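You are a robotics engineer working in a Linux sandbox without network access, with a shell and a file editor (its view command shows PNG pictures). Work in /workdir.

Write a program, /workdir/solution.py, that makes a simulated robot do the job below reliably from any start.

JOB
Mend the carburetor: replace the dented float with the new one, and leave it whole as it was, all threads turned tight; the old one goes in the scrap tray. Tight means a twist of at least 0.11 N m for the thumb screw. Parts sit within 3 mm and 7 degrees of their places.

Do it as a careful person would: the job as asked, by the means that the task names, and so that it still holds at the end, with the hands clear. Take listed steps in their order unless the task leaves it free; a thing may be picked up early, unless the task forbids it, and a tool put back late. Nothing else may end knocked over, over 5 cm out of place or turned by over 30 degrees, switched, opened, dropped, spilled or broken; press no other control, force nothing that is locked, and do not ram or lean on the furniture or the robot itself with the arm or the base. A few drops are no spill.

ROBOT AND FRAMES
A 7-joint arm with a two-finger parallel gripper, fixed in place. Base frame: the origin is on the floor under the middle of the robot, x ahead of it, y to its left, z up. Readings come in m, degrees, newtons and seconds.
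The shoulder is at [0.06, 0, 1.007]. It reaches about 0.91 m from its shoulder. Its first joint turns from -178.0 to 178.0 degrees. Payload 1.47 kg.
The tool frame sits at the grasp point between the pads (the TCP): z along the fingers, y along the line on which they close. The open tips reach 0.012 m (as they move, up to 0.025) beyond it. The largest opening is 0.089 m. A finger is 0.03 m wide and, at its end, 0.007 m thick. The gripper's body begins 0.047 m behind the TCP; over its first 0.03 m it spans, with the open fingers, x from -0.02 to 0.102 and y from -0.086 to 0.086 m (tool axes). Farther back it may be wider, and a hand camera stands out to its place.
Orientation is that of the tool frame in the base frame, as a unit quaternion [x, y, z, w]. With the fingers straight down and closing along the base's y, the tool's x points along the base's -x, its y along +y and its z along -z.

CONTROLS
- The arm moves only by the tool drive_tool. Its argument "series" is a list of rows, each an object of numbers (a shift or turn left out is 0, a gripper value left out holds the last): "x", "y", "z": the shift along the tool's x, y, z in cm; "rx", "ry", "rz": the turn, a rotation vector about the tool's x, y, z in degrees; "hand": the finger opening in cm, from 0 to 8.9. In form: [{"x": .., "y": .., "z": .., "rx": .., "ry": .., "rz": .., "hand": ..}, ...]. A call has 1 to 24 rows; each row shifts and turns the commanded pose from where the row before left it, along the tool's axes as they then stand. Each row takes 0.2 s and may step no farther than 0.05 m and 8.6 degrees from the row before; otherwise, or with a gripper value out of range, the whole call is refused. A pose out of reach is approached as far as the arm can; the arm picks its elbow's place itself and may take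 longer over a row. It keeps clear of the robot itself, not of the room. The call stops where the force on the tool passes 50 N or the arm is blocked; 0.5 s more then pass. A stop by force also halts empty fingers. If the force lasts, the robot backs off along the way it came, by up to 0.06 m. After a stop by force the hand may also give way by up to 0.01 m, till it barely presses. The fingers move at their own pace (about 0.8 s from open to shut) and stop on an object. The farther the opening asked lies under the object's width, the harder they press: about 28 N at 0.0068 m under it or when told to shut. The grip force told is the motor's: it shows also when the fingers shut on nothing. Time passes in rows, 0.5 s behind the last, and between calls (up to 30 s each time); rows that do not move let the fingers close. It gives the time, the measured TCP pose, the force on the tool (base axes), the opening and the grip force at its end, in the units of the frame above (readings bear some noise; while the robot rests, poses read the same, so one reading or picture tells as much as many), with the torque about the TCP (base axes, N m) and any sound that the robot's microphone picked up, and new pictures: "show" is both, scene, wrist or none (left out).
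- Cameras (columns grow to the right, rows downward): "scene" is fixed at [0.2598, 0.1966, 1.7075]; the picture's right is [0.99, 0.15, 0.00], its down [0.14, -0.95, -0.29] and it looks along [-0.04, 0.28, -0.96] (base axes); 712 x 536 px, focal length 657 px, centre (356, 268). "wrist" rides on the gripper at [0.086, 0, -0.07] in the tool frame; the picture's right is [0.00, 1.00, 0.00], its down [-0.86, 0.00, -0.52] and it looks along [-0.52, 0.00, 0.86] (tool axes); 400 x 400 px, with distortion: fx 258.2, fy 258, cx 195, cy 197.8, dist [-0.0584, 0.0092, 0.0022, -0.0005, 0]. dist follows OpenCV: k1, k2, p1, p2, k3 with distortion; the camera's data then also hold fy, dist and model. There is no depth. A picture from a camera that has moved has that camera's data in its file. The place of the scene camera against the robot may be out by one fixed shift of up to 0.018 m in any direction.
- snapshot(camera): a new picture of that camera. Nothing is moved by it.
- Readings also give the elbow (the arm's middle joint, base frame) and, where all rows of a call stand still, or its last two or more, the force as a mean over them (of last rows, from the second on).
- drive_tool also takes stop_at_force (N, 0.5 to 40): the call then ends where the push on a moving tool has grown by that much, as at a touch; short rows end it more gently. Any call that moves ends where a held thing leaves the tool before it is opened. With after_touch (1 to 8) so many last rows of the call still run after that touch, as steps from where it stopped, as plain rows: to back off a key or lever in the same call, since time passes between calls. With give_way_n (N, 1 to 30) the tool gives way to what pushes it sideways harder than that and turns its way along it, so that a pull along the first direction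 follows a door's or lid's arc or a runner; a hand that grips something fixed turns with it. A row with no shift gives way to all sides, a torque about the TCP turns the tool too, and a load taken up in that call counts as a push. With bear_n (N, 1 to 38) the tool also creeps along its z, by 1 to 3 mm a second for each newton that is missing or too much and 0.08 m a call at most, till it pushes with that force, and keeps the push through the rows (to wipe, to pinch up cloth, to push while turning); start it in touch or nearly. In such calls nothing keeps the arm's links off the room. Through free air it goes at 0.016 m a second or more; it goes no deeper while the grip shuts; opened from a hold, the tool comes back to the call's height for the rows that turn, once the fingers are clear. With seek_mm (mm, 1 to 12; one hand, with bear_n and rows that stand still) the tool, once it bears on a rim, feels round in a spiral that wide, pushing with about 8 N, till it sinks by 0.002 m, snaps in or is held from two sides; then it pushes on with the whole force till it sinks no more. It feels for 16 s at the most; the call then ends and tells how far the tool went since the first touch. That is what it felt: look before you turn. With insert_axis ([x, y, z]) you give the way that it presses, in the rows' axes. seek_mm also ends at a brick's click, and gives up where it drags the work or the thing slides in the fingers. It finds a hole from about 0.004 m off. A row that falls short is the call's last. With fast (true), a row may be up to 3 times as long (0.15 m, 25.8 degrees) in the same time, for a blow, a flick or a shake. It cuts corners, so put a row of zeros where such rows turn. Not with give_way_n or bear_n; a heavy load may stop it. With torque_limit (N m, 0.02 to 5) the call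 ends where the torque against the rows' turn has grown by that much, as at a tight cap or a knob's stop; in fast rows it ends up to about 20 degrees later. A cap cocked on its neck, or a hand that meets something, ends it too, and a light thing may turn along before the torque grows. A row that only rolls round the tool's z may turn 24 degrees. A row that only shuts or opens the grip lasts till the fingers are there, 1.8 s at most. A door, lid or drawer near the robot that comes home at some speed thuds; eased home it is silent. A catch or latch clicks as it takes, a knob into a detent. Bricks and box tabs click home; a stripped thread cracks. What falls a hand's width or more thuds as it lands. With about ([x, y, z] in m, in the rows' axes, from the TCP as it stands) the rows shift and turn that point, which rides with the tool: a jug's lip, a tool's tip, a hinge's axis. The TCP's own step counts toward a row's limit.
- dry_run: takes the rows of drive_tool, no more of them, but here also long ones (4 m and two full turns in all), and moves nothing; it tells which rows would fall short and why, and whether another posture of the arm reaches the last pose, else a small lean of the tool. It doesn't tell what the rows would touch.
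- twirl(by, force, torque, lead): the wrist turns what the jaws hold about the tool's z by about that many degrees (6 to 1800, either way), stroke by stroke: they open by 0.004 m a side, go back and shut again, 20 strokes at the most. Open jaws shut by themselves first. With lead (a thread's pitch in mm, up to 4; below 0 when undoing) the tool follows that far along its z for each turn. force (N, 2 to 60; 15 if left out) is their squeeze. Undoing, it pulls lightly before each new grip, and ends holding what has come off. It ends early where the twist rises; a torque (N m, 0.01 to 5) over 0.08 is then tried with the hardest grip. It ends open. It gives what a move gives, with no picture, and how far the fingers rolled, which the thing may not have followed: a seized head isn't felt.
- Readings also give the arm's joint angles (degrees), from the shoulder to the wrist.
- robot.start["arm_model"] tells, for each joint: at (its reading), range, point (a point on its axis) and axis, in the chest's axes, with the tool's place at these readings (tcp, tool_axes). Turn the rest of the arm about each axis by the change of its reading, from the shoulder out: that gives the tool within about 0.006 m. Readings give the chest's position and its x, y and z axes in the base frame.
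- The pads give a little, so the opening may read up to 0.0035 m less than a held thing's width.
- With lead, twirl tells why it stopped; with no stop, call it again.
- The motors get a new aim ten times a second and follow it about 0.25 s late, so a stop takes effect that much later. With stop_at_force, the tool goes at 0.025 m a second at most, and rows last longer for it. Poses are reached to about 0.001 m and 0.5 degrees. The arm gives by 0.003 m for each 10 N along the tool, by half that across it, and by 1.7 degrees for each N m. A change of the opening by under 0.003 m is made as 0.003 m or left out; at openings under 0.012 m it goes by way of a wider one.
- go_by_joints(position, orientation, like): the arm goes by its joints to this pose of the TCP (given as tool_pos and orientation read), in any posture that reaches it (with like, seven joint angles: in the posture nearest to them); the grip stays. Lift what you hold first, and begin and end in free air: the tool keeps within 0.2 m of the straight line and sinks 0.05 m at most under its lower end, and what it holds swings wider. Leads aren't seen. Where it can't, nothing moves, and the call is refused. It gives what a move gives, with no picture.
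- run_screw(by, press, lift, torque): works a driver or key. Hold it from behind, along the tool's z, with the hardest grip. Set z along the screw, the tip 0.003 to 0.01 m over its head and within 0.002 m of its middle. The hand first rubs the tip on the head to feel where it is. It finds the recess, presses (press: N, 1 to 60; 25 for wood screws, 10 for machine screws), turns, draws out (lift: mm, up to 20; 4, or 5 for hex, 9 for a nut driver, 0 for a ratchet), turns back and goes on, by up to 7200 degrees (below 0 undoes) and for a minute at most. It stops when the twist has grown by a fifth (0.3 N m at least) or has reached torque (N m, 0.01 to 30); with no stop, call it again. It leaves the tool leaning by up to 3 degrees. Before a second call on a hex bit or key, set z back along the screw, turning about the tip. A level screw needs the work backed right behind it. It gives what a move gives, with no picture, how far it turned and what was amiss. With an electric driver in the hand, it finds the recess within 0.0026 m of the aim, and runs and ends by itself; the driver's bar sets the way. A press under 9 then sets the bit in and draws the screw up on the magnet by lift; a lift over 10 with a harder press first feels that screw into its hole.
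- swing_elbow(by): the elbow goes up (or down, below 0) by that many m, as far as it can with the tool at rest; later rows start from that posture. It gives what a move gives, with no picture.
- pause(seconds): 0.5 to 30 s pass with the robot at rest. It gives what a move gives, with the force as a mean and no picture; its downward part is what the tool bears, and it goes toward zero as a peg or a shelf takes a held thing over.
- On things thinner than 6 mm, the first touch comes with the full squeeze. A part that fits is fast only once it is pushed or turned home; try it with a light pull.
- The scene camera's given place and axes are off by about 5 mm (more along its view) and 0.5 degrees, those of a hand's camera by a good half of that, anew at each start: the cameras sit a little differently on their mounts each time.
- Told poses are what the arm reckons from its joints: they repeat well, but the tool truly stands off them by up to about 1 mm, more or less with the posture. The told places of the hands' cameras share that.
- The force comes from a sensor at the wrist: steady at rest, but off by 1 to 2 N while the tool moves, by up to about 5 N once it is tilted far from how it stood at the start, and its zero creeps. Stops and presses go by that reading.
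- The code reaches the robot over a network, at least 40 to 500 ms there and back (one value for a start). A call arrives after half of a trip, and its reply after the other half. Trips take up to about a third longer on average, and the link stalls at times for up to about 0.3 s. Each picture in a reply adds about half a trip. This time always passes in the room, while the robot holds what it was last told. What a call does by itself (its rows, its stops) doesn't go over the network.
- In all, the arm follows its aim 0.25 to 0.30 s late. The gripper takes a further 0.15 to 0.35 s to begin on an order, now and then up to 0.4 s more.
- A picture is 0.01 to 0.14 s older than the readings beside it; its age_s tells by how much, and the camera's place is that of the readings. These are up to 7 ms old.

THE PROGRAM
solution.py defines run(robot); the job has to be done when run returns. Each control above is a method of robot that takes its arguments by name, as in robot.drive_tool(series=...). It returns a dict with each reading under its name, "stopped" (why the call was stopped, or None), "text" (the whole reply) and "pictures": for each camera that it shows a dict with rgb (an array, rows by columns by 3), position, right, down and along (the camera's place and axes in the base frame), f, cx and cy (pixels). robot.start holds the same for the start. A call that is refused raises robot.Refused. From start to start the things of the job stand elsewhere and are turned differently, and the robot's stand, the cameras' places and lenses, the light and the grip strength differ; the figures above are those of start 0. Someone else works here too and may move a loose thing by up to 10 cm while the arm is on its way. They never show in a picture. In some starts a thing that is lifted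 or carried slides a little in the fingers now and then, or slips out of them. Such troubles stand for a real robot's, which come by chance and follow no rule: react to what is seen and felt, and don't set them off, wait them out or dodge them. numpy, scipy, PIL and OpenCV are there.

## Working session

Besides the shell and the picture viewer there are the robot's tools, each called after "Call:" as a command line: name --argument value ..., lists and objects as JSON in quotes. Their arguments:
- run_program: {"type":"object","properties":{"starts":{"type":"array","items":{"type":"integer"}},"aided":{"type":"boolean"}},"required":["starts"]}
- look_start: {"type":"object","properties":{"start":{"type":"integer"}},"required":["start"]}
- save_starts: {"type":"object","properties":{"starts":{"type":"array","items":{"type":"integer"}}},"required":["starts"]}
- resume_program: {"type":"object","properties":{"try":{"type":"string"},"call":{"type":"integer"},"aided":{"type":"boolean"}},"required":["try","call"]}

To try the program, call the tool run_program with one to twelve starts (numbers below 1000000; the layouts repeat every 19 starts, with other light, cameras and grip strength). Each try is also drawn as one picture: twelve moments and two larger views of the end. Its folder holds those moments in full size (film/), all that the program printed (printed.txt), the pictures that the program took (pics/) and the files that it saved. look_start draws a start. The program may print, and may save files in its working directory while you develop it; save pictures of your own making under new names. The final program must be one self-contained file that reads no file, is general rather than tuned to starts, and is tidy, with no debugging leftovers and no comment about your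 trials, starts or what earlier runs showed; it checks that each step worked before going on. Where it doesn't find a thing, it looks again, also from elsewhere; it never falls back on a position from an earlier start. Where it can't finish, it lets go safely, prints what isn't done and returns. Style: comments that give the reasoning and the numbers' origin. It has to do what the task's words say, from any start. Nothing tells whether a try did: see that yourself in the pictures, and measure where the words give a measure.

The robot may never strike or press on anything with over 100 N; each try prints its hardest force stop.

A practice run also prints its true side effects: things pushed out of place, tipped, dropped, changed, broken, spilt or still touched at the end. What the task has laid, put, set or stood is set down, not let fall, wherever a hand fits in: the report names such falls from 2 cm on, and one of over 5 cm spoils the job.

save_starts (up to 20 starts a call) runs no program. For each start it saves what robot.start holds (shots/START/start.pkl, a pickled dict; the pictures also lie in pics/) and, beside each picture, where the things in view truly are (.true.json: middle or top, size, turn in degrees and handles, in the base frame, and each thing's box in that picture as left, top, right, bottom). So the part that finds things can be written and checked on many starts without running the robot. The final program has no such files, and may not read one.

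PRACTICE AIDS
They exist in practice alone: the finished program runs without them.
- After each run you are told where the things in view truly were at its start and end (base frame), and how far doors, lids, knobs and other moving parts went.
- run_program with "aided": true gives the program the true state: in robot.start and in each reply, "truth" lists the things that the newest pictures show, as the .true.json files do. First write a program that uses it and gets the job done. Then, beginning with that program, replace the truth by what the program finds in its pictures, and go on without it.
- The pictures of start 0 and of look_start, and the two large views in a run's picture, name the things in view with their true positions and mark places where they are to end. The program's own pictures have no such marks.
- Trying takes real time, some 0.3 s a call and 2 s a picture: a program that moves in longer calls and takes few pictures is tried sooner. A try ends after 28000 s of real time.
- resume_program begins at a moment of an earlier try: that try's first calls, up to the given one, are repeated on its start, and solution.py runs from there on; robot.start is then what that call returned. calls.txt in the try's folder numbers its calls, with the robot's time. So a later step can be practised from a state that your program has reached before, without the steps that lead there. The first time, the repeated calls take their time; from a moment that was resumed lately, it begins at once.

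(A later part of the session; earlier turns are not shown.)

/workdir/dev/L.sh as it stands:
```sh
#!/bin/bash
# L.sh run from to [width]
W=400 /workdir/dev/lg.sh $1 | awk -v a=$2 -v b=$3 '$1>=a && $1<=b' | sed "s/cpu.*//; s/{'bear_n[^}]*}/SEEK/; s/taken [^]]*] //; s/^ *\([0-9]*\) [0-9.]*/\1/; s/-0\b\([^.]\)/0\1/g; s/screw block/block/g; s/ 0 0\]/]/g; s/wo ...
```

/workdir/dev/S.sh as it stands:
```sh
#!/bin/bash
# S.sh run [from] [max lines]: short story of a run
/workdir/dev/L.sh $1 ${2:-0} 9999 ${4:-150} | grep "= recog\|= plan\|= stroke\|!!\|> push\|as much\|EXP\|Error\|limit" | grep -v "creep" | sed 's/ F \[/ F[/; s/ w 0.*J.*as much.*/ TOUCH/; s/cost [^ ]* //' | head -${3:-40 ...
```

```bash
cd /workdir && dev/S.sh 042_start103 0 60 190; diff -r dev/src_038 src | head -400
```

```text
583 = recognise baffle [117 -29.8 -107 | -174.9 0 -180] 0.94 
592 = recognise scrap tray [20 -126.9 -115 | -96.9] 0.81 
592 = plan baffle Seat None 
601 = recognise baffle [117.2 -30 -107 | -174.8 0 -180] 0.87 
601 = plan baffle Seat None 
601 > push_out baffle
601 = stroke baffle [119.5 -55.3 -80.7 | -0.2 0 180][117.4 -32.4 -69.7 | -0.2 0 180] 
617 = recognise baffle [116.9 -25.7 -107 | 180 0 -180] 0.91 
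617 = plan baffle Seat None 
617 > push_out baffle
617 = stroke baffle [120.1 -51.6 -77.6 | 59.8 15 180][120.1 -28.6 -66.6 | 59.8 15 180] 
633 = recognise baffle [117 -17.5 -107 | -178.5 0 -180] 0.99 
633 = plan baffle Seat None 
633 > push_out baffle
633 = stroke baffle [121 -43.5 -77.6 | 59.8 15 180][120.4 -20.5 -66.6 | 59.8 15 180] 
649 = recognise baffle [115.9 -7.9 -107 | -174.4 0 -180] 0.99 
649 = plan baffle Seat None 
649 > push_out baffle
649 = stroke baffle [122.1 -34 -77.6 | 59.8 15 180][119.9 -11.1 -66.6 | 59.8 15 180] 
665 = recognise baffle [115.2 -0.7 -107 | -171.6 0 -180] 0.89 
665 = plan baffle Seat None 
665 > push_out baffle
665 = stroke baffle [123 -26.6 -77.6 | 59.8 15 180][119.6 -3.9 -66.6 | 59.8 15 180] 
682 = recognise baffle [113.6 7.5 -107 | -165.8 0 -180] 0.87 
682 = plan baffle Seat None 
682 > push_out baffle
682 = stroke baffle [120.4 -19 -80.7 | -0.2 0 180][114.7 3.3 -69.7 | -0.2 0 180] 
699 = recognise baffle [112.8 11.4 -107 | -172.1 0 -180] 0.87 
699 = plan baffle Seat None 
699 > push_out baffle
699 = stroke baffle [121.5 -15 -77.6 | 44.8 15 180][118.4 7.7 -66.6 | 44.8 15 180] 
717 = recognise baffle [111.9 18.8 -107 | -163.3 0 -180] 0.88 
717 = plan baffle Seat None 
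717 > push_out baffle
717 = stroke baffle [119.9 -7.8 -80.7 | -0.2 0 180][113.3 14.3 -69.7 | -0.2 0 180] 
734 = recognise baffle [111.1 21.7 -107 | -168.7 0 -180] 0.89 
734 = plan baffle Seat None 
734 > push_out baffle
734 = stroke baffle [121.6 -4.1 -77.6 | 44.8 15 180][117.1 18.4 -66.6 | 44.8 15 180] 
752 = recognise baffle [110.3 28.4 -107 | -162.4 0 -180] 0.87 
752 = plan baffle Seat None 
752 > push_out baffle
752 = stroke baffle [123.9 4.2 -77.6 | 44.8 15 180][116.9 26.1 -66.6 | 44.8 15 180] 
769 = recognise baffle [108.6 34.1 -107 | -154.2 0 -180] 0.88 
778 = recognise block [170.5 94.5 -115 | -179.6] 0.96 
778 = plan baffle Seat None 
778 > push_out baffle
778 = stroke baffle [121.2 7.8 -80.7 | -0.2 0 180][111.2 28.5 -69.7 | -0.2 0 180] 
795 = recognise baffle [107 38.1 -107 | -161.2 0 -180] 0.88 
804 = recognise block [170.4 94.5 -115 | -179.6] 0.97 
804 = plan baffle Seat None 
804 > push_out baffle
804 = stroke baffle [121.1 14.3 -77.6 | 44.8 15 180][113.7 36.1 -66.6 | 44.8 15 180] 
821 = recognise baffle [104.6 43.1 -107 | -152.9 0 -180] 0.88 
830 = recognise block [170.6 94.4 -115 | -179.6] 0.98 
830 = plan baffle Seat None 
830 > push_out baffle
830 = stroke baffle [96.9 69.7 -77.6 | 59.8 15 180][107.4 49.2 -66.6 | 59.8 15 180] 
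846 = recognise baffle [105.1 42.6 -107 | -152.9 0 -180] 0.88 
855 = recognise block [170.6 94.4 -115 | -179.6] 0.97 
diff -r dev/src_038/10_geometry.py src/10_geometry.py
11a12
> from scipy.sparse.csgraph import dijkstra
diff -r dev/src_038/70_handling.py src/70_handling.py
236c236
<         """The first and last pose in which the shut fingers push a thing towards the open, or None."""
---
>         """The first and last pose in which the shut fingers push a thing over or towards the open, or None."""
240c240,244
<         ways = self.bench.ways_out(thing.pose[:3, 3], bottom)
---
>         # Each way has its shift, what it gains, and at what share of the thing's height the fingertips pass.
>         ways = [(*way, high) for way in self.bench.ways_out(thing.pose[:3, 3], bottom) for high in (0.2, 0.45, 0.7)]
>         if thing.shape is BAFFLE and lean(thing.pose) > 160:
>             # No grip can right it when it stands on its knob. A rising stroke tips it; a level one only slides it.
>             ways += [(sign * 0.02 * thing.pose[:3, 1] + 0.011 * UP, 0.08, 0.5) for sign in (1, -1)]
246,247c250
<                         for (shift, gain), high, aside in itertools.product(ways, (0.2, 0.45, 0.7), (0, 1, -1))
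<                         if np.isfinite(cost)]
---
>                         for (shift, gain, high), aside in itertools.product(ways, (0, 1, -1)) if np.isfinite(cost)]
249c252
<             ahead, level = unit(shift), bottom + high * (top - bottom)
---
>             ahead, level = unit(shift * (1, 1, 0)), bottom + high * (top - bottom)
295a299,326
>     def low_way(self, start, goal):
>         """The poses by way of which the hand stays low over open bench, clear of its edge and of the leaflet."""
>         bench = self.bench
>         bench.furnish(self.others())
>         # The hand is turned while it is high, so at the bends it stands as at the lower end.
>         axes = min(start, goal, key=lambda T: T[2, 3])[:3, :3]
>         grid = itertools.product(np.arange(-0.26, 0.27, 0.02), np.arange(bench.front + 0.09, 0.09, 0.02), [BENCH_Z])
>         tools = [start, goal] + [frame(axes, point) for point in place(bench.frame, list(grid))]
>         points = at_height_all(np.array([T[:3, 3] for T in tools]), bench.z)
>         # A place's risk is how much higher than elsewhere the hand must pass there. What falls onto something else
>         # or within 60 mm of it is harder to get back, which counts as up to 50 mm more.
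>         rises = np.array([np.isinf(self.awkwardness(T)) - self.clearance(T) for T in tools[2:]])
>         risk, (column, row) = np.zeros_like(bench.heights), bench.cells(points[2:]).T
>         risk[row, column] = rises - rises.min()
>         room = cv2.distanceTransform(np.uint8(bench.heights < bench.z + 1 * MM), cv2.DIST_L2, 5) * bench.CELL
>         risk = cv2.dilate(risk, np.ones((25, 25))) + np.interp(room, (0, 0.06), (0.05, 0))
>         # A leg's worst place sets its height all along. No way is free of risk, and a bend counts as 40 mm of way.
>         legs = points - points[:, None]
>         along = points[:, None, None] + np.linspace(0, 1, 16)[:, None] * legs[:, :, None]
>         column, row = bench.cells(along.reshape(-1, 3)).T
>         worst = risk[row, column].reshape(along.shape[:3]).max(axis=2)
>         costs = (np.linalg.norm(legs, axis=2) + 0.04) * (worst + 0.01)
>         onward = dijkstra(costs, directed=False, indices=1, return_predecessors=True)[1]
>         way = [onward[0]]
>         while way[-1] != 1:
>             way.append(onward[way[-1]])
>         return [tools[k] for k in way[:-1]]
> 
384,393c415,418
<         """Travels with the held thing.
< 
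<         A screw goes low round the carburetor's front. Over it, it could fall down the throat or bounce far away."""
<         bench, way = self.bench, self.arm.path(self.arm.aim, goal, 0.01)
<         points = place(bench.local, [T[:3, 3] for T in way])
<         if self.held.shape is SCREW and (np.abs(points[:, :2]) < (0.04, 0.08)).all(axis=1).any():
<             for x, y, _ in points[[0, -1]]:
<                 bend = place(bench.frame, (x if y < -0.02 else np.copysign(0.12, x), -0.115, BENCH_Z))
<                 with suppress(OutOfReach):
<                     self.travel(self.above(frame(way[len(way) // 2][:3, :3], bend)))
---
>         """Travels with the held thing, keeping low: should it slip, it neither bounces far nor falls into something."""
>         for bend in self.low_way(self.arm.aim, goal):
>             with suppress(OutOfReach):
>                 self.travel(self.above(bend))
```

```bash
cd /workdir && wc -l src/* && cat src/00_head.py src/40_arm.py
```

```text
     7 src/00_head.py
   140 src/10_geometry.py
   176 src/20_parts.py
   398 src/30_vision.py
   193 src/40_arm.py
   209 src/50_room.py
   355 src/60_finding.py
   633 src/70_handling.py
    74 src/80_job.py
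  2185 total
"""Replaces the dented float of a carburetor with a new one.

The hand camera is calibrated on the carburetor itself, and every part is placed by fitting its shape to the edges in
pictures. One routine, Handler.bring, moves each part: it finds it, picks a grip for which the hand has room at both
ends, sets it down by touch, and looks whether it is in place. After any mishap (a part moved, slid or dropped) it
starts over from wherever the part then is.
"""
# --------------------------------------------------------------------------
# The arm
# --------------------------------------------------------------------------

# The hand camera in the tool frame, from the robot's data sheet.
CAMERA_AT, CAMERA_LOOKS = np.array([0.086, 0.0, -0.07]), np.array([-0.517, 0.0, 0.856])
WIDE_OPEN, REACH = 0.088, 0.91
# The last joint ends 175 degrees to either side of "camera away from the robot"; this leaves it a reserve.
MAX_TWIST = 162.0
# From the arm model: the links' lengths, by how many degrees they are cranked, and the wrist's place behind the TCP.
UPPER_ARM, FOREARM, CRANKS = 0.298, 0.351, (10.2, 12.7)
WRIST_BACK, WRIST_ASIDE = 0.247, 0.076


def camera_side(tool):
    """The bearing towards which the camera stands; taken from the closing line, so that a tilt does not change it."""
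    return bearing(tool[:3, 1]) + 90.0


def looking_at(point, side, tilt, distance):
    """The tool pose that has a point in the middle of the hand camera's picture."""
    tool = hand_down(point, side, tilt)
    return shifted(tool, -tool[:3, :3] @ (CAMERA_AT + distance * CAMERA_LOOKS))


class Arm:
    """Moves the tool to poses in the base frame, and takes pictures."""

    def __init__(self, robot):
        self.robot, start = robot, robot.start
        self.shoulder = start["chest position"] + np.array(start["arm_model"]["point"][0]) @ start["chest axes"]
        self.wood, self.correction = {}, np.eye(4)
        self.held_width = None
        self.note(start)

    def note(self, reply, aim=None):
        """Takes in a reply. `aim` is the commanded pose, from which the next rows count."""
        self.reply, self.opening, self.force = reply, reply["grip_width"], np.array(reply["contact_force"])
        self.tool = frame(Rotation.from_quat(reply["orientation"]).as_matrix(), reply["tool_pos"])
        # Each move ends about 0.5 mm off its aim, at random. Counting from the measured pose would add that error
        # to the next move's, so the measurement only nudges the reckoned aim.
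        self.aim = self.tool if aim is None or reply["stopped"] else between(aim, self.tool, 0.25)
        # The pads give by up to 3.5 mm; an opening far below that means that they hold nothing.
        if self.held_width and ("left the tool" in (reply["stopped"] or "") or self.opening < self.held_width - 6 * MM):
            self.held_width = None
            raise Trouble("it slipped out of the fingers")

    def azimuth(self, point):
        return bearing(point - self.shoulder)

    def twist(self, tool):
        """How far the camera is turned from the side facing away from the robot: about minus the last joint's angle."""
        twist = wrap(camera_side(tool) - self.azimuth(tool[:3, 3]))
        if abs(wrap(camera_side(tool) - camera_side(self.aim))) > 3:
            return twist
        # With the elbow swung aside, the hand as it stands may be wound up past 180 degrees.
        wound = -self.reply["joint angles"][6]
        return wound + wrap(twist - wound)

    def wrist_radius(self, tool):
        """How far the wrist would be from the robot's middle."""
        return np.hypot(*(place(tool, (0, 0, -WRIST_BACK)) - self.shoulder)[:2])

    def posture(self, tool):
        """The joint angles of the plain posture at a pose (elbow up, the arm in one plane); None if it has none."""
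        along, hub = tool[:3, 2], place(tool, (0, 0, -WRIST_BACK)) - self.shoulder
        forearm = hub * (1, 1, 0)
        # The wrist stands off the tool's axis towards the elbow, whose place depends on it in turn.
        for _ in range(4):
            wrist = hub - WRIST_ASIDE * unit(forearm - (forearm @ along) * along)
            outward, span = unit(wrist * (1, 1, 0)), np.linalg.norm(wrist)
            if not 0.15 < span < UPPER_ARM + FOREARM - 0.005:
                return None
            slope = np.degrees(np.arccos(wrist[2] / span))
            upper = slope - corner(UPPER_ARM, span, FOREARM) - CRANKS[0]
            lower = slope + corner(FOREARM, span, UPPER_ARM) + CRANKS[1]
            forearm = np.sin(np.radians(lower)) * outward + np.cos(np.radians(lower)) * UP
        hinge = unit(np.cross(forearm, along))
        return np.array([bearing(outward), upper, 0.0, lower - upper, turn_about(forearm, np.cross(UP, outward), hinge),
                         turn_about(hinge, forearm, along), turn_about(along, hinge, -tool[:3, 1])])

    def strain(self, tool):
        """How bad a pose is for the wrist; infinite near a joint's end. Almost straight, it spins as the hand moves."""
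        joints = self.posture(tool)
        if joints is None or abs(joints[4]) > 150 or not 8 < joints[5] < 165 or abs(joints[6]) > 170:
            return np.inf
        return 4 * max(25 - joints[5], 0) + max(abs(joints[4]) - 90, 0)

    def wound_up(self):
        """Whether the elbow or the wrist has drifted far from the plain posture, as they do over many moves."""
        plain = self.posture(self.tool)
        return plain is not None and np.abs(self.reply["joint angles"] - plain)[[2, 4]].max() > 50

    def path(self, start, goal, step=0.04, turn=8.0):
        """Poses along a straight line, at most `turn` degrees apart, turning the way that spares the last joint."""
        swing = (self.twist(goal) - self.twist(start)
                 + wrap(self.azimuth(goal[:3, 3]) - self.azimuth(start[:3, 3])))
        unswung = frame(pose(yaw=-swing)[:3, :3] @ goal[:3, :3], goal[:3, 3])
        length, angle = apart(start, unswung)
        count = int(max(length / step, (abs(swing) + angle) / turn)) + 1
        poses = [(between(start, unswung, k / count), swing * k / count) for k in range(1, count + 1)]
        return [frame(pose(yaw=yaw)[:3, :3] @ T[:3, :3], T[:3, 3]) for T, yaw in poses]

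    def rows(self, poses):
        steps = [inverse(a) @ b for a, b in zip([self.aim] + poses, poses)]
        return [dict(zip(("x", "y", "z", "rx", "ry", "rz"),
                         np.r_[100 * step[:3, 3], np.degrees(turn_vector(step[:3, :3]))].tolist())) for step in steps]

    def reaches(self, poses):
        """Whether the arm could go from pose to pose without meeting itself or the end of a joint."""
        if max(np.linalg.norm(T[:3, 3] - self.shoulder) for T in poses) > REACH:
            return False
        way = [T for ends in zip([self.aim] + poses, poses) for T in self.path(*ends, step=0.5, turn=75)]
        return "would fall short" not in self.robot.dry_run(series=self.rows(way))

    def follow(self, poses, opening=None, **options):
        """Drives through the poses, a row for each. Returns whether a touch (stop_at_force) ended the move."""
        for first in range(0, len(poses), 24):
            part = poses[first:first + 24]
            rows = self.rows(part)
            if opening is not None:
                rows[0]["hand"] = float(100 * opening)
            self.note(self.robot.drive_tool(series=rows, **options), part[-1])
            if "as much as was asked" in (self.reply["stopped"] or ""):
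                return True
            # A row that falls short ends the call without a word, so the arrival is checked.
            length, angle = apart(self.tool, part[-1])
            if self.reply["stopped"] or length > 6 * MM or angle > 3:
                self.aim = self.tool
                raise Trouble("the arm met something") if self.reply["stopped"] else OutOfReach("the arm fell short")
        return False

    def move(self, goal, step=0.04, opening=None):
        self.follow(self.path(self.aim, goal, step), opening)

    def feel(self, goal, force=4.0, creep=0.0):
        """Moves at 20 mm/s, the last `creep` metres at 6 mm/s, and stops at a touch; returns whether there was one.

        A stop comes 0.25 s late and the arm gives 0.3 mm per newton, so these speeds add about 17 and 5 N."""
        length = apart(self.aim, goal)[0]
        slow_from = between(self.aim, goal, 1 - min(creep / (length + 1e-9), 1.0))
        poses = self.path(self.aim, slow_from, 4 * MM) if length > creep else []
        poses += self.path(slow_from, goal, 1.2 * MM) if creep else []
        return self.follow(poses, stop_at_force=force)

    def seek(self, radius):
        """Feels round on a rim, pushing lightly, until the held part sinks in."""
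        down = (-UP @ self.tool[:3, :3]).tolist()
        self.note(self.robot.drive_tool(series=[{"x": 0.0}] * 2, bear_n=8, seek_mm=radius / MM, insert_axis=down))
        # A search that is given up leaves the arm's aim out on its spiral; an absolute order puts that right.
        self.go_by_joints(self.tool, self.reply["joint angles"])

    def open(self, opening):
        self.held_width = None
        if abs(opening - self.opening) > 2 * MM:
            self.note(self.robot.drive_tool(series=[{"hand": float(100 * opening)}]), self.aim)

    def shut(self):
        self.note(self.robot.drive_tool(series=[{"hand": 0.0}]), self.aim)

    def twirl(self, turns, pitch, **options):
        """Turns what the fingers hold along its thread. Returns the turns made and why it stopped early, if it did."""
        self.held_width = None
        self.note(self.robot.twirl(by=360.0 * turns, lead=float(np.sign(turns) * pitch / MM), force=30, **options))
        return self.reply["fingers rolled"] / 360.0, self.reply["stopped"] or ""

    def go_by_joints(self, goal, joints):
        turn = Rotation.from_matrix(goal[:3, :3]).as_quat().tolist()
        with suppress(self.robot.Refused):
            self.note(self.robot.go_by_joints(position=goal[:3, 3].tolist(), orientation=turn,
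                                              like=[float(angle) for angle in joints]))

    def unfold(self, goal):
        """Goes by the joints to a pose in the plain posture; in a straight line if that is refused."""
        plain = self.posture(goal)
        if plain is not None:
            self.go_by_joints(goal, plain)
        self.move(goal)

    def picture(self, camera="wrist"):
        """Taken after a row of rest: it is older than the pose told with it, so the arm must have stopped swaying."""
        self.note(self.robot.drive_tool(series=[{"x": 0.0}], show=camera), self.aim)
        return self.reply["pictures"][camera]

    def view_of(self, picture, camera="wrist", tool=None):
        wood = self.wood[camera] if camera in self.wood else bench_colour([picture])
        if camera == "scene":
            return View(picture, wood, camera_pose(picture))
        return View(picture, wood, camera_pose(picture) @ self.correction, self.tool if tool is None else tool,
                    self.opening)

    def look(self, camera="wrist"):
        return self.view_of(self.picture(camera), camera)
```

```bash
cd /workdir && dev/S.sh 042_start103 60 60 190 | tail -42; tail -20 runs/042_start103/printed.txt | cut -c1-220; tail -12 runs/042_start103/calls.txt | cut -c1-250
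```

```text
649 = stroke baffle [122.1 -34 -77.6 | 59.8 15 180][119.9 -11.1 -66.6 | 59.8 15 180] 
665 = recognise baffle [115.2 -0.7 -107 | -171.6 0 -180] 0.89 
665 = plan baffle Seat None 
665 > push_out baffle
665 = stroke baffle [123 -26.6 -77.6 | 59.8 15 180][119.6 -3.9 -66.6 | 59.8 15 180] 
682 = recognise baffle [113.6 7.5 -107 | -165.8 0 -180] 0.87 
682 = plan baffle Seat None 
682 > push_out baffle
682 = stroke baffle [120.4 -19 -80.7 | -0.2 0 180][114.7 3.3 -69.7 | -0.2 0 180] 
699 = recognise baffle [112.8 11.4 -107 | -172.1 0 -180] 0.87 
699 = plan baffle Seat None 
699 > push_out baffle
699 = stroke baffle [121.5 -15 -77.6 | 44.8 15 180][118.4 7.7 -66.6 | 44.8 15 180] 
717 = recognise baffle [111.9 18.8 -107 | -163.3 0 -180] 0.88 
717 = plan baffle Seat None 
717 > push_out baffle
717 = stroke baffle [119.9 -7.8 -80.7 | -0.2 0 180][113.3 14.3 -69.7 | -0.2 0 180] 
734 = recognise baffle [111.1 21.7 -107 | -168.7 0 -180] 0.89 
734 = plan baffle Seat None 
734 > push_out baffle
734 = stroke baffle [121.6 -4.1 -77.6 | 44.8 15 180][117.1 18.4 -66.6 | 44.8 15 180] 
752 = recognise baffle [110.3 28.4 -107 | -162.4 0 -180] 0.87 
752 = plan baffle Seat None 
752 > push_out baffle
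752 = stroke baffle [123.9 4.2 -77.6 | 44.8 15 180][116.9 26.1 -66.6 | 44.8 15 180] 
769 = recognise baffle [108.6 34.1 -107 | -154.2 0 -180] 0.88 
778 = recognise block [170.5 94.5 -115 | -179.6] 0.96 
778 = plan baffle Seat None 
778 > push_out baffle
778 = stroke baffle [121.2 7.8 -80.7 | -0.2 0 180][111.2 28.5 -69.7 | -0.2 0 180] 
795 = recognise baffle [107 38.1 -107 | -161.2 0 -180] 0.88 
804 = recognise block [170.4 94.5 -115 | -179.6] 0.97 
804 = plan baffle Seat None 
804 > push_out baffle
804 = stroke baffle [121.1 14.3 -77.6 | 44.8 15 180][113.7 36.1 -66.6 | 44.8 15 180] 
821 = recognise baffle [104.6 43.1 -107 | -152.9 0 -180] 0.88 
830 = recognise block [170.6 94.4 -115 | -179.6] 0.98 
830 = plan baffle Seat None 
830 > push_out baffle
830 = stroke baffle [96.9 69.7 -77.6 | 59.8 15 180][107.4 49.2 -66.6 | 59.8 15 180] 
846 = recognise baffle [105.1 42.6 -107 | -152.9 0 -180] 0.88 
855 = recognise block [170.6 94.4 -115 | -179.6] 0.97 
Stopped: the baffle could not be brought to its place. Not done: put the baffle back.
While withdrawing: the arm cannot get there.
While withdrawing: the arm cannot get there.
While withdrawing: the arm cannot get there.
1291 2918.7 s dry_run
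1292 2920.6 s drive_tool
1293 2921.5 s drive_tool
1294 2929.1 s drive_tool
1295 2929.2 s dry_run
1296 2930.5 s drive_tool
1297 2933.3 s drive_tool
1298 2935.4 s drive_tool
1299 2938.4 s drive_tool
1300 2938.5 s dry_run
1301 2938.6 s dry_run
1302 2938.7 s dry_run
```

```bash
cd /workdir && sed -n 1,330p src/70_handling.py
```

```text
# --------------------------------------------------------------------------
# Places where parts go
# --------------------------------------------------------------------------

class Seat:
    """A fitted place in a holder. The part begins to engage `entry` above it, and can slide in it along `slack`."""

    def __init__(self, holder, offset, entry, slack=None):
        self.holder, self.offset, self.entry, self.slack = holder, offset, entry, slack
        # Stopping less than halfway in tells a part that stands on the rim from one that is home.
        self.play = min(0.45 * entry, 4 * MM)

    def targets(self, work, thing):
        return thing.shape.alike(self.holder.pose @ self.offset)

    def holds(self, work, thing):
        # A little within the job's 3 mm and 7 degrees. Heights are seen less surely, and have been felt.
        gaps = [((thing.pose - T)[:3, 3], apart(thing.pose, T)[1]) for T in self.targets(work, thing)]
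        return any(np.hypot(*gap[:2]) < 2.8 * MM and abs(gap[2]) < self.play
                   and (angle < 6 or thing.shape is SCREW and angle < 15) for gap, angle in gaps)


class Thread(Seat):
    """A tapped hole. The screw is stood on the thread's start, and belongs all the way in and tight."""

    def __init__(self, body, hole):
        super().__init__(body, pose(*np.array(hole) * MM, SCREW_START_Z), 8 * MM)

    def rise(self, screw):
        """How far a screw in this hole stands above its tight place; infinite for one that is elsewhere."""
        local = inverse(self.holder.pose @ self.offset) @ screw.pose
        inside = np.hypot(*local[:2, 3]) < 4 * MM and local[2, 3] < 3 * MM and lean(local) < 20
        return local[2, 3] + SCREW_START_Z - SCREW_TIGHT_Z if inside else np.inf

    def holds(self, work, thing):
        return thing.tight and self.rise(thing) < self.play


class Bin:
    """The middle of the tray's floor, any way round and any way up."""

    # Whatever stops it lower than the rim (22 mm over the floor) is inside the tray.
    entry, play, slack = 0.0, 18 * MM, None

    def __init__(self, tray):
        self.holder = tray

    def targets(self, work, thing):
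        rest = frame(thing.shape.settled(work.pose_of(thing))[1][:3, :3], np.zeros(3))
        return [thing.shape.stood(self.holder.pose @ pose(yaw=yaw) @ rest, work.bench.z + TRAY_FLOOR)
                for yaw in range(0, 360, 30)]

    def holds(self, work, thing):
        points = place(inverse(self.holder.pose) @ thing.pose, thing.shape.points)
        return (np.abs(points[:, :2]) < (64 * MM, 49 * MM)).all() and points[:, 2].min() < 12 * MM


class Parking:
    """Any bare place on the bench, upright and square to the carburetor."""

    holder, entry, play, slack = None, 0.0, 12 * MM, None

    def targets(self, work, thing):
        half_size = np.abs(thing.shape.points[:, :2]).max()
        return [thing.shape.stood(frame(work.bench.frame[:3, :3], spot), work.bench.z)
                for spot in work.bench.free_spots(half_size)]

    def holds(self, work, thing):
        return abs(thing.shape.bottom(thing.pose) - work.bench.z) < 3 * MM


class Layover(Parking):
    """One pose on the bench, from which a part is taken up again in another grip."""

    def __init__(self, T):
        self.pose = T

    def targets(self, work, thing):
        return [self.pose]


class Anywhere(Parking):
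    """Any bare place on the bench, leaning as it does in the fingers."""

    def targets(self, work, thing):
        axes = frame(work.pose_of(thing)[:3, :3], np.zeros(3))
        return [thing.shape.stood(pose(*spot, yaw=yaw) @ axes, work.bench.z)
                for spot in work.bench.free_spots(np.abs(thing.shape.points).max()) for yaw in range(0, 360, 60)]


# --------------------------------------------------------------------------
# Picking up and putting down
# --------------------------------------------------------------------------

# A hand at a part: what it costs, the part's pose, how far the fingers can open, how far they must keep aside.
Hold = namedtuple("Hold", "cost pose opening aside")
# One move of a thing: in which grip, the holds at its start and end, and to which place.
Move = namedtuple("Move", "thing grip start end goal")
# Tilted further from upright, the hand's body comes down to the bench.
MAX_TILT = 63.0
# Offsets at which a part is offered to its seat. The seats have 0.5 to 1 mm of play, and the aim is good to 2 mm.
SEARCH = np.array([(0, 0), (0, 1.3), (0, -1.3), (1.3, 0), (-1.3, 0)]) * MM


class Planner(Workplace):
    """Chooses grips and places."""

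    def __init__(self, arm):
        super().__init__(arm)
        # Tool poses that the arm was found not to reach, or that have proved of no use.
        self.unreachable = []

    def pose_of(self, thing):
        return self.arm.tool @ self.in_hand if thing is self.held else thing.pose

    def threaded(self, thing):
        return thing.shape is SCREW and any(np.isfinite(Thread(self.body, hole).rise(thing)) for hole in SCREW_HOLES)

    def awkwardness(self, tool):
        """Upright hands with the camera away from the robot are best. Within 0.2 m of its middle a wrist meets it."""
        tilt = 180 - lean(tool)
        if tilt > MAX_TILT or abs(tool[2, 1]) > 0.65:
            return np.inf
        twist, radius = abs(self.arm.twist(tool)), self.arm.wrist_radius(tool)
        gaps = [apart(tool, T) for T in self.unreachable]
        if twist > MAX_TWIST or radius < 0.2 or any(length < 0.04 and angle < 20 for length, angle in gaps):
            return np.inf
        return tilt + 0.05 * twist + 0.3 * max(twist - 110, 0) + 200 * max(0.28 - radius, 0)

    def strain(self, tool):
        """The wrist's strain at a pose, or above it at the height at which the hand passes over the carburetor."""
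        return max(self.arm.strain(T) for T in (tool, at_height(tool, self.bench.frame[2, 3] + 0.09)))

    def best_hold(self, poses, tool_on_part, width):
        """The cheapest of a part's poses at which the hand has room, or None."""
        best = None
        for cost, k in sorted((self.awkwardness(T @ tool_on_part) + 0.01 * k, k) for k, T in enumerate(poses)):
            if cost >= (best.cost if best else np.inf):
                break
            # The fingers open by 6 mm a side where they can. The bowl leaves them only 2.5 mm, and that only in
            # its middle; from there they push a part that lies a little off into line.
            in_bowl = np.abs(place(self.bench.local, poses[k][:3, 3])).max() < 0.05
            for gap, aside in [(12, 0), (8, 0), (5, 0)] + [(5, aside) for aside in (1.5, -1.5, 3, -3) if in_bowl]:
                opening, extra = int(round(width / MM)) + gap, 12 - gap + 15 * abs(aside)
                tool = poses[k] @ tool_on_part @ frame(np.eye(3), aside * MM * Y)
                if self.bench.has_room(tool, opening):
                    total = cost + extra + self.strain(tool)
                    if total < (best.cost if best else np.inf):
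                        best = Hold(total, poses[k], opening * MM, aside * MM)
                    break
        return best

    def direct(self, thing, T, goal, targets):
        """The best move that takes a thing from the pose T to one of the goal's targets, or None."""
        if not targets:
            return None
        best, best_cost = None, np.inf
        starts, choice = thing.shape.alike(T), grips(thing.shape, askew=False)
        if isinstance(goal, Thread) or self.threaded(thing):
            # A screw is turned about the tool's axis, so it must be on it.
            choice = [g for g in choice if lean(g.tool) > 179 and np.hypot(*g.tool[:2, 3]) < 0.1 * MM]

        # No grip can cost less than its two tilts, which spares trying most of them.
        fingers = np.array([grip.tool[:3, 2] for grip in choice])
        tilts = np.array([np.degrees(np.arccos(np.clip(-fingers @ np.array(poses)[:, 2, :3].T, -1, 1))).min(axis=1)
                          for poses in (starts, targets)])
        bounds = np.where(tilts.max(axis=0) > MAX_TILT, np.inf, tilts.sum(axis=0) + [grip.cost for grip in choice])
        for k in np.argsort(bounds):
            if bounds[k] >= best_cost:
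                break
            grip = choice[k]
            start = self.best_hold(starts, grip.tool, grip.width)
            end = start and self.best_hold(targets, grip.tool, grip.width)
            if end and grip.cost + start.cost + end.cost < best_cost:
                best, best_cost = Move(thing, grip, start, end, goal), grip.cost + start.cost + end.cost
        return best

    def takes(self, shape, lying, askew=False):
        """The grips that can take a shape as it lies, each with its hold, cheapest first."""
        poses = shape.alike(lying)
        pairs = [(grip, self.best_hold(poses, grip.tool, grip.width)) for grip in grips(shape, askew=askew)]
        return sorted((pair for pair in pairs if pair[1]), key=lambda pair: pair[0].cost + pair[1].cost)

    def detour(self, thing, lying, goal, targets):
        """A move from the pose `lying` to a layover on the bench from which the goal is nearer at hand, or None."""
        shape, options = thing.shape, []
        way_up, _, tip = shape.settled(lying)
        way_up = way_up if tip < 20 else len(shape.ups)
        # Close to the robot the wrist is nearly straight, which leaves few grips to choose from.
        spots = sorted((spot for spot in self.bench.free_spots(np.abs(shape.points).max() + 0.01, 8)
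                        if np.linalg.norm(spot - lying[:3, 3]) > 0.03),
                       key=lambda spot: self.strain(hand_down(spot, self.arm.azimuth(spot))))[:3]
        # Grips that differ only in how deep or how far aside they take it share their layovers.
        picks = {}
        for grip, start in self.takes(shape, lying):
            picks.setdefault(rounded(grip.tool[:3, :3]), []).append((grip, start))
        for group in picks.values():
            grip, start = group[0]
            for tilt, roll in [(t, 0) for t in range(-15, 61, 15)] + [(0, 40), (0, -40)]:
                T = hand_down(np.zeros(3), 0, tilt) @ pose(roll=roll) @ frame(grip.tool[:3, :3].T, np.zeros(3))
                k, rest, tip = shape.settled(T)
                # Let go, it tips onto its broadest face from 45 degrees, and onto a narrow one from about 25.
                if tip > (16 if k else 31) or 0 < k >= way_up:
                    continue
                for (rank, spot), twist in itertools.product(enumerate(spots), (0, 45, -45, 90, -90, 135, -135)):
                    there = pose(*spot, yaw=self.arm.azimuth(spot) + twist)
                    cost = grip.cost + start.cost + self.awkwardness(there @ T @ grip.tool) + 2 * tip + 5 * rank
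                    options.append((500 * k + cost, k, group, shape.stood(there @ T, self.bench.z),
                                    shape.stood(there @ rest, self.bench.z)))
        hopeless = set()
        for _, k, group, T, rest in sorted(options, key=lambda option: option[0]):
            for grip, start in group if rounded(rest) not in hopeless and len(hopeless) < 15 else []:
                end = self.best_hold([T], grip.tool, grip.width)
                if end and self.leads_on(thing, rest, goal, targets, k > 0):
                    return Move(thing, grip, start, end, Layover(T))
                if end:
                    hopeless.add(rounded(rest))
                    break
        return None

    def set_aside(self, thing, suits):
        """A move of a thing, in any grip, to some other place where the way it comes to rest suits; or None."""
        shape = thing.shape
        self.bench.furnish(self.others())
        places = Anywhere().targets(self, thing)
        self.bench.furnish(self.others(thing))
        takes = self.takes(shape, thing.pose) or self.takes(shape, thing.pose, askew=True)
        for T in places:
            ends = ((grip, start, self.best_hold(shape.alike(T), grip.tool, grip.width)) for grip, start in takes[:20])
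            grip, start, end = next((option for option in ends if option[2]), [None] * 3)
            if end and suits(shape.stood(shape.settled(T)[1], self.bench.z)):
                return Move(thing, grip, start, end, Layover(end.pose))
        return None

    def stroke(self, thing):
        """The first and last pose in which the shut fingers push a thing over or towards the open, or None."""
        points, options = place(thing.pose, part_points(thing.shape)), []
        bottom, top = points[:, 2].min(), points[:, 2].max()
        self.bench.furnish(self.others(thing))
        # Each way has its shift, what it gains, and at what share of the thing's height the fingertips pass.
        ways = [(*way, high) for way in self.bench.ways_out(thing.pose[:3, 3], bottom) for high in (0.2, 0.45, 0.7)]
        if thing.shape is BAFFLE and lean(thing.pose) > 160:
            # No grip can right it when it stands on its knob. A rising stroke tips it; a level one only slides it.
            ways += [(sign * 0.02 * thing.pose[:3, 1] + 0.011 * UP, 0.08, 0.5) for sign in (1, -1)]
        for side, tilt, roll in itertools.product(range(0, 360, 15), range(-30, 46, 15), (0, 20, -20)):
            tool = hand_down(thing.pose[:3, 3], side, tilt) @ pose(roll=roll) @ pose(z=-fingertip_reach(0))
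            cost = self.awkwardness(tool) + self.strain(tool)
            # The lower and the more squarely they meet it, the more surely it goes along.
            options += [(cost + 20 * high + 20 * abs(aside) - gain / MM, tool, shift, high, aside)
                        for (shift, gain, high), aside in itertools.product(ways, (0, 1, -1)) if np.isfinite(cost)]
        for _, tool, shift, high, aside in sorted(options, key=lambda option: option[0]):
            ahead, level = unit(shift * (1, 1, 0)), bottom + high * (top - bottom)
            across, fingers = np.cross(UP, ahead), place(tool, hand_points(0, True))
            sink = level - fingers[:, 2].min()
            fingers, met = fingers[fingers[:, 2] + sink < top], points[points[:, 2] > level - 2 * MM]
            back = (fingers @ ahead).max() - (met @ ahead).min() + 3 * MM
            first = shifted(tool, sink * UP - back * ahead + aside * np.ptp(fingers @ across) / 2 * across)
            last = shifted(first, shift + 3 * MM * ahead)
            if all(self.bench.has_room(between(first, last, share), 0) for share in np.linspace(0, 1, 9)):
                return first, last
        return None

    def leads_on(self, thing, lying, goal, targets, by_detour=True):
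        return self.direct(thing, lying, goal, targets) or by_detour and self.detour(thing, lying, goal, targets)

    def moves(self, thing, goal):
        """Moves that get a thing to its goal or nearer to it, best first; None for a kind that has no room."""
        self.bench.furnish(self.others(thing))
        if self.threaded(thing):
            thing.pose = pose(*thing.pose[:3, 3])
        # A screw that cannot be taken from straight above is first stood in the block. The slanted fingers then
        # reach below its head, so it is let go when it is half way in.
        for goal in [goal] + ([self.free_hole(thing, 7 * MM)] if thing.shape is SCREW else []):
            targets = goal.targets(self, thing)
            yield self.direct(thing, thing.pose, goal, targets)
        if self.threaded(thing):
            return
        yield self.detour(thing, thing.pose, goal, targets)
        # A thing that is hemmed in or lies the wrong way round goes where it is handier, or a neighbour makes room.
        yield self.set_aside(thing, lambda rest: self.leads_on(thing, rest, goal, targets))
        for other in self.neighbours(thing):
            if other.shape.pinches:
                yield self.set_aside(other, lambda rest: True)

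    def plan(self, thing, goal):
        """The best move for a thing that the arm can really make, or None."""
        self.unwind()
        for _ in range(12):
            move = next(filter(None, self.moves(thing, goal)), None)
            if move is None:
                break
            start, end = move.start.pose @ move.grip.tool, move.end.pose @ move.grip.tool
            way = [self.above(start), start, self.above(start), self.above(end), end]
            if self.arm.reaches(way):
                return move
            self.unreachable.append(end if self.arm.reaches(way[:2]) else start)
        return None

    def low_way(self, start, goal):
        """The poses by way of which the hand stays low over open bench, clear of its edge and of the leaflet."""
        bench = self.bench
        bench.furnish(self.others())
        # The hand is turned while it is high, so at the bends it stands as at the lower end.
        axes = min(start, goal, key=lambda T: T[2, 3])[:3, :3]
        grid = itertools.product(np.arange(-0.26, 0.27, 0.02), np.arange(bench.front + 0.09, 0.09, 0.02), [BENCH_Z])
        tools = [start, goal] + [frame(axes, point) for point in place(bench.frame, list(grid))]
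        points = at_height_all(np.array([T[:3, 3] for T in tools]), bench.z)
        # A place's risk is how much higher than elsewhere the hand must pass there. What falls onto something else
        # or within 60 mm of it is harder to get back, which counts as up to 50 mm more.
        rises = np.array([np.isinf(self.awkwardness(T)) - self.clearance(T) for T in tools[2:]])
        risk, (column, row) = np.zeros_like(bench.heights), bench.cells(points[2:]).T
        risk[row, column] = rises - rises.min()
        room = cv2.distanceTransform(np.uint8(bench.heights < bench.z + 1 * MM), cv2.DIST_L2, 5) * bench.CELL
        risk = cv2.dilate(risk, np.ones((25, 25))) + np.interp(room, (0, 0.06), (0.05, 0))
        # A leg's worst place sets its height all along. No way is free of risk, and a bend counts as 40 mm of way.
        legs = points - points[:, None]
        along = points[:, None, None] + np.linspace(0, 1, 16)[:, None] * legs[:, :, None]
        column, row = bench.cells(along.reshape(-1, 3)).T
        worst = risk[row, column].reshape(along.shape[:3]).max(axis=2)
        costs = (np.linalg.norm(legs, axis=2) + 0.04) * (worst + 0.01)
        onward = dijkstra(costs, directed=False, indices=1, return_predecessors=True)[1]
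        way = [onward[0]]
        while way[-1] != 1:
            way.append(onward[way[-1]])
        return [tools[k] for k in way[:-1]]

    def free_hole(self, screw, short=0.0):
        """The hole in the block that is farther from the other screw, to be entered all the way or stopping short."""
        other = self.screws[screw is self.screws[0]]
        seats = [Seat(self.block, pose(*np.array(hole) * MM, SCREW_PARKED_Z + short), 14 * MM - short)
```

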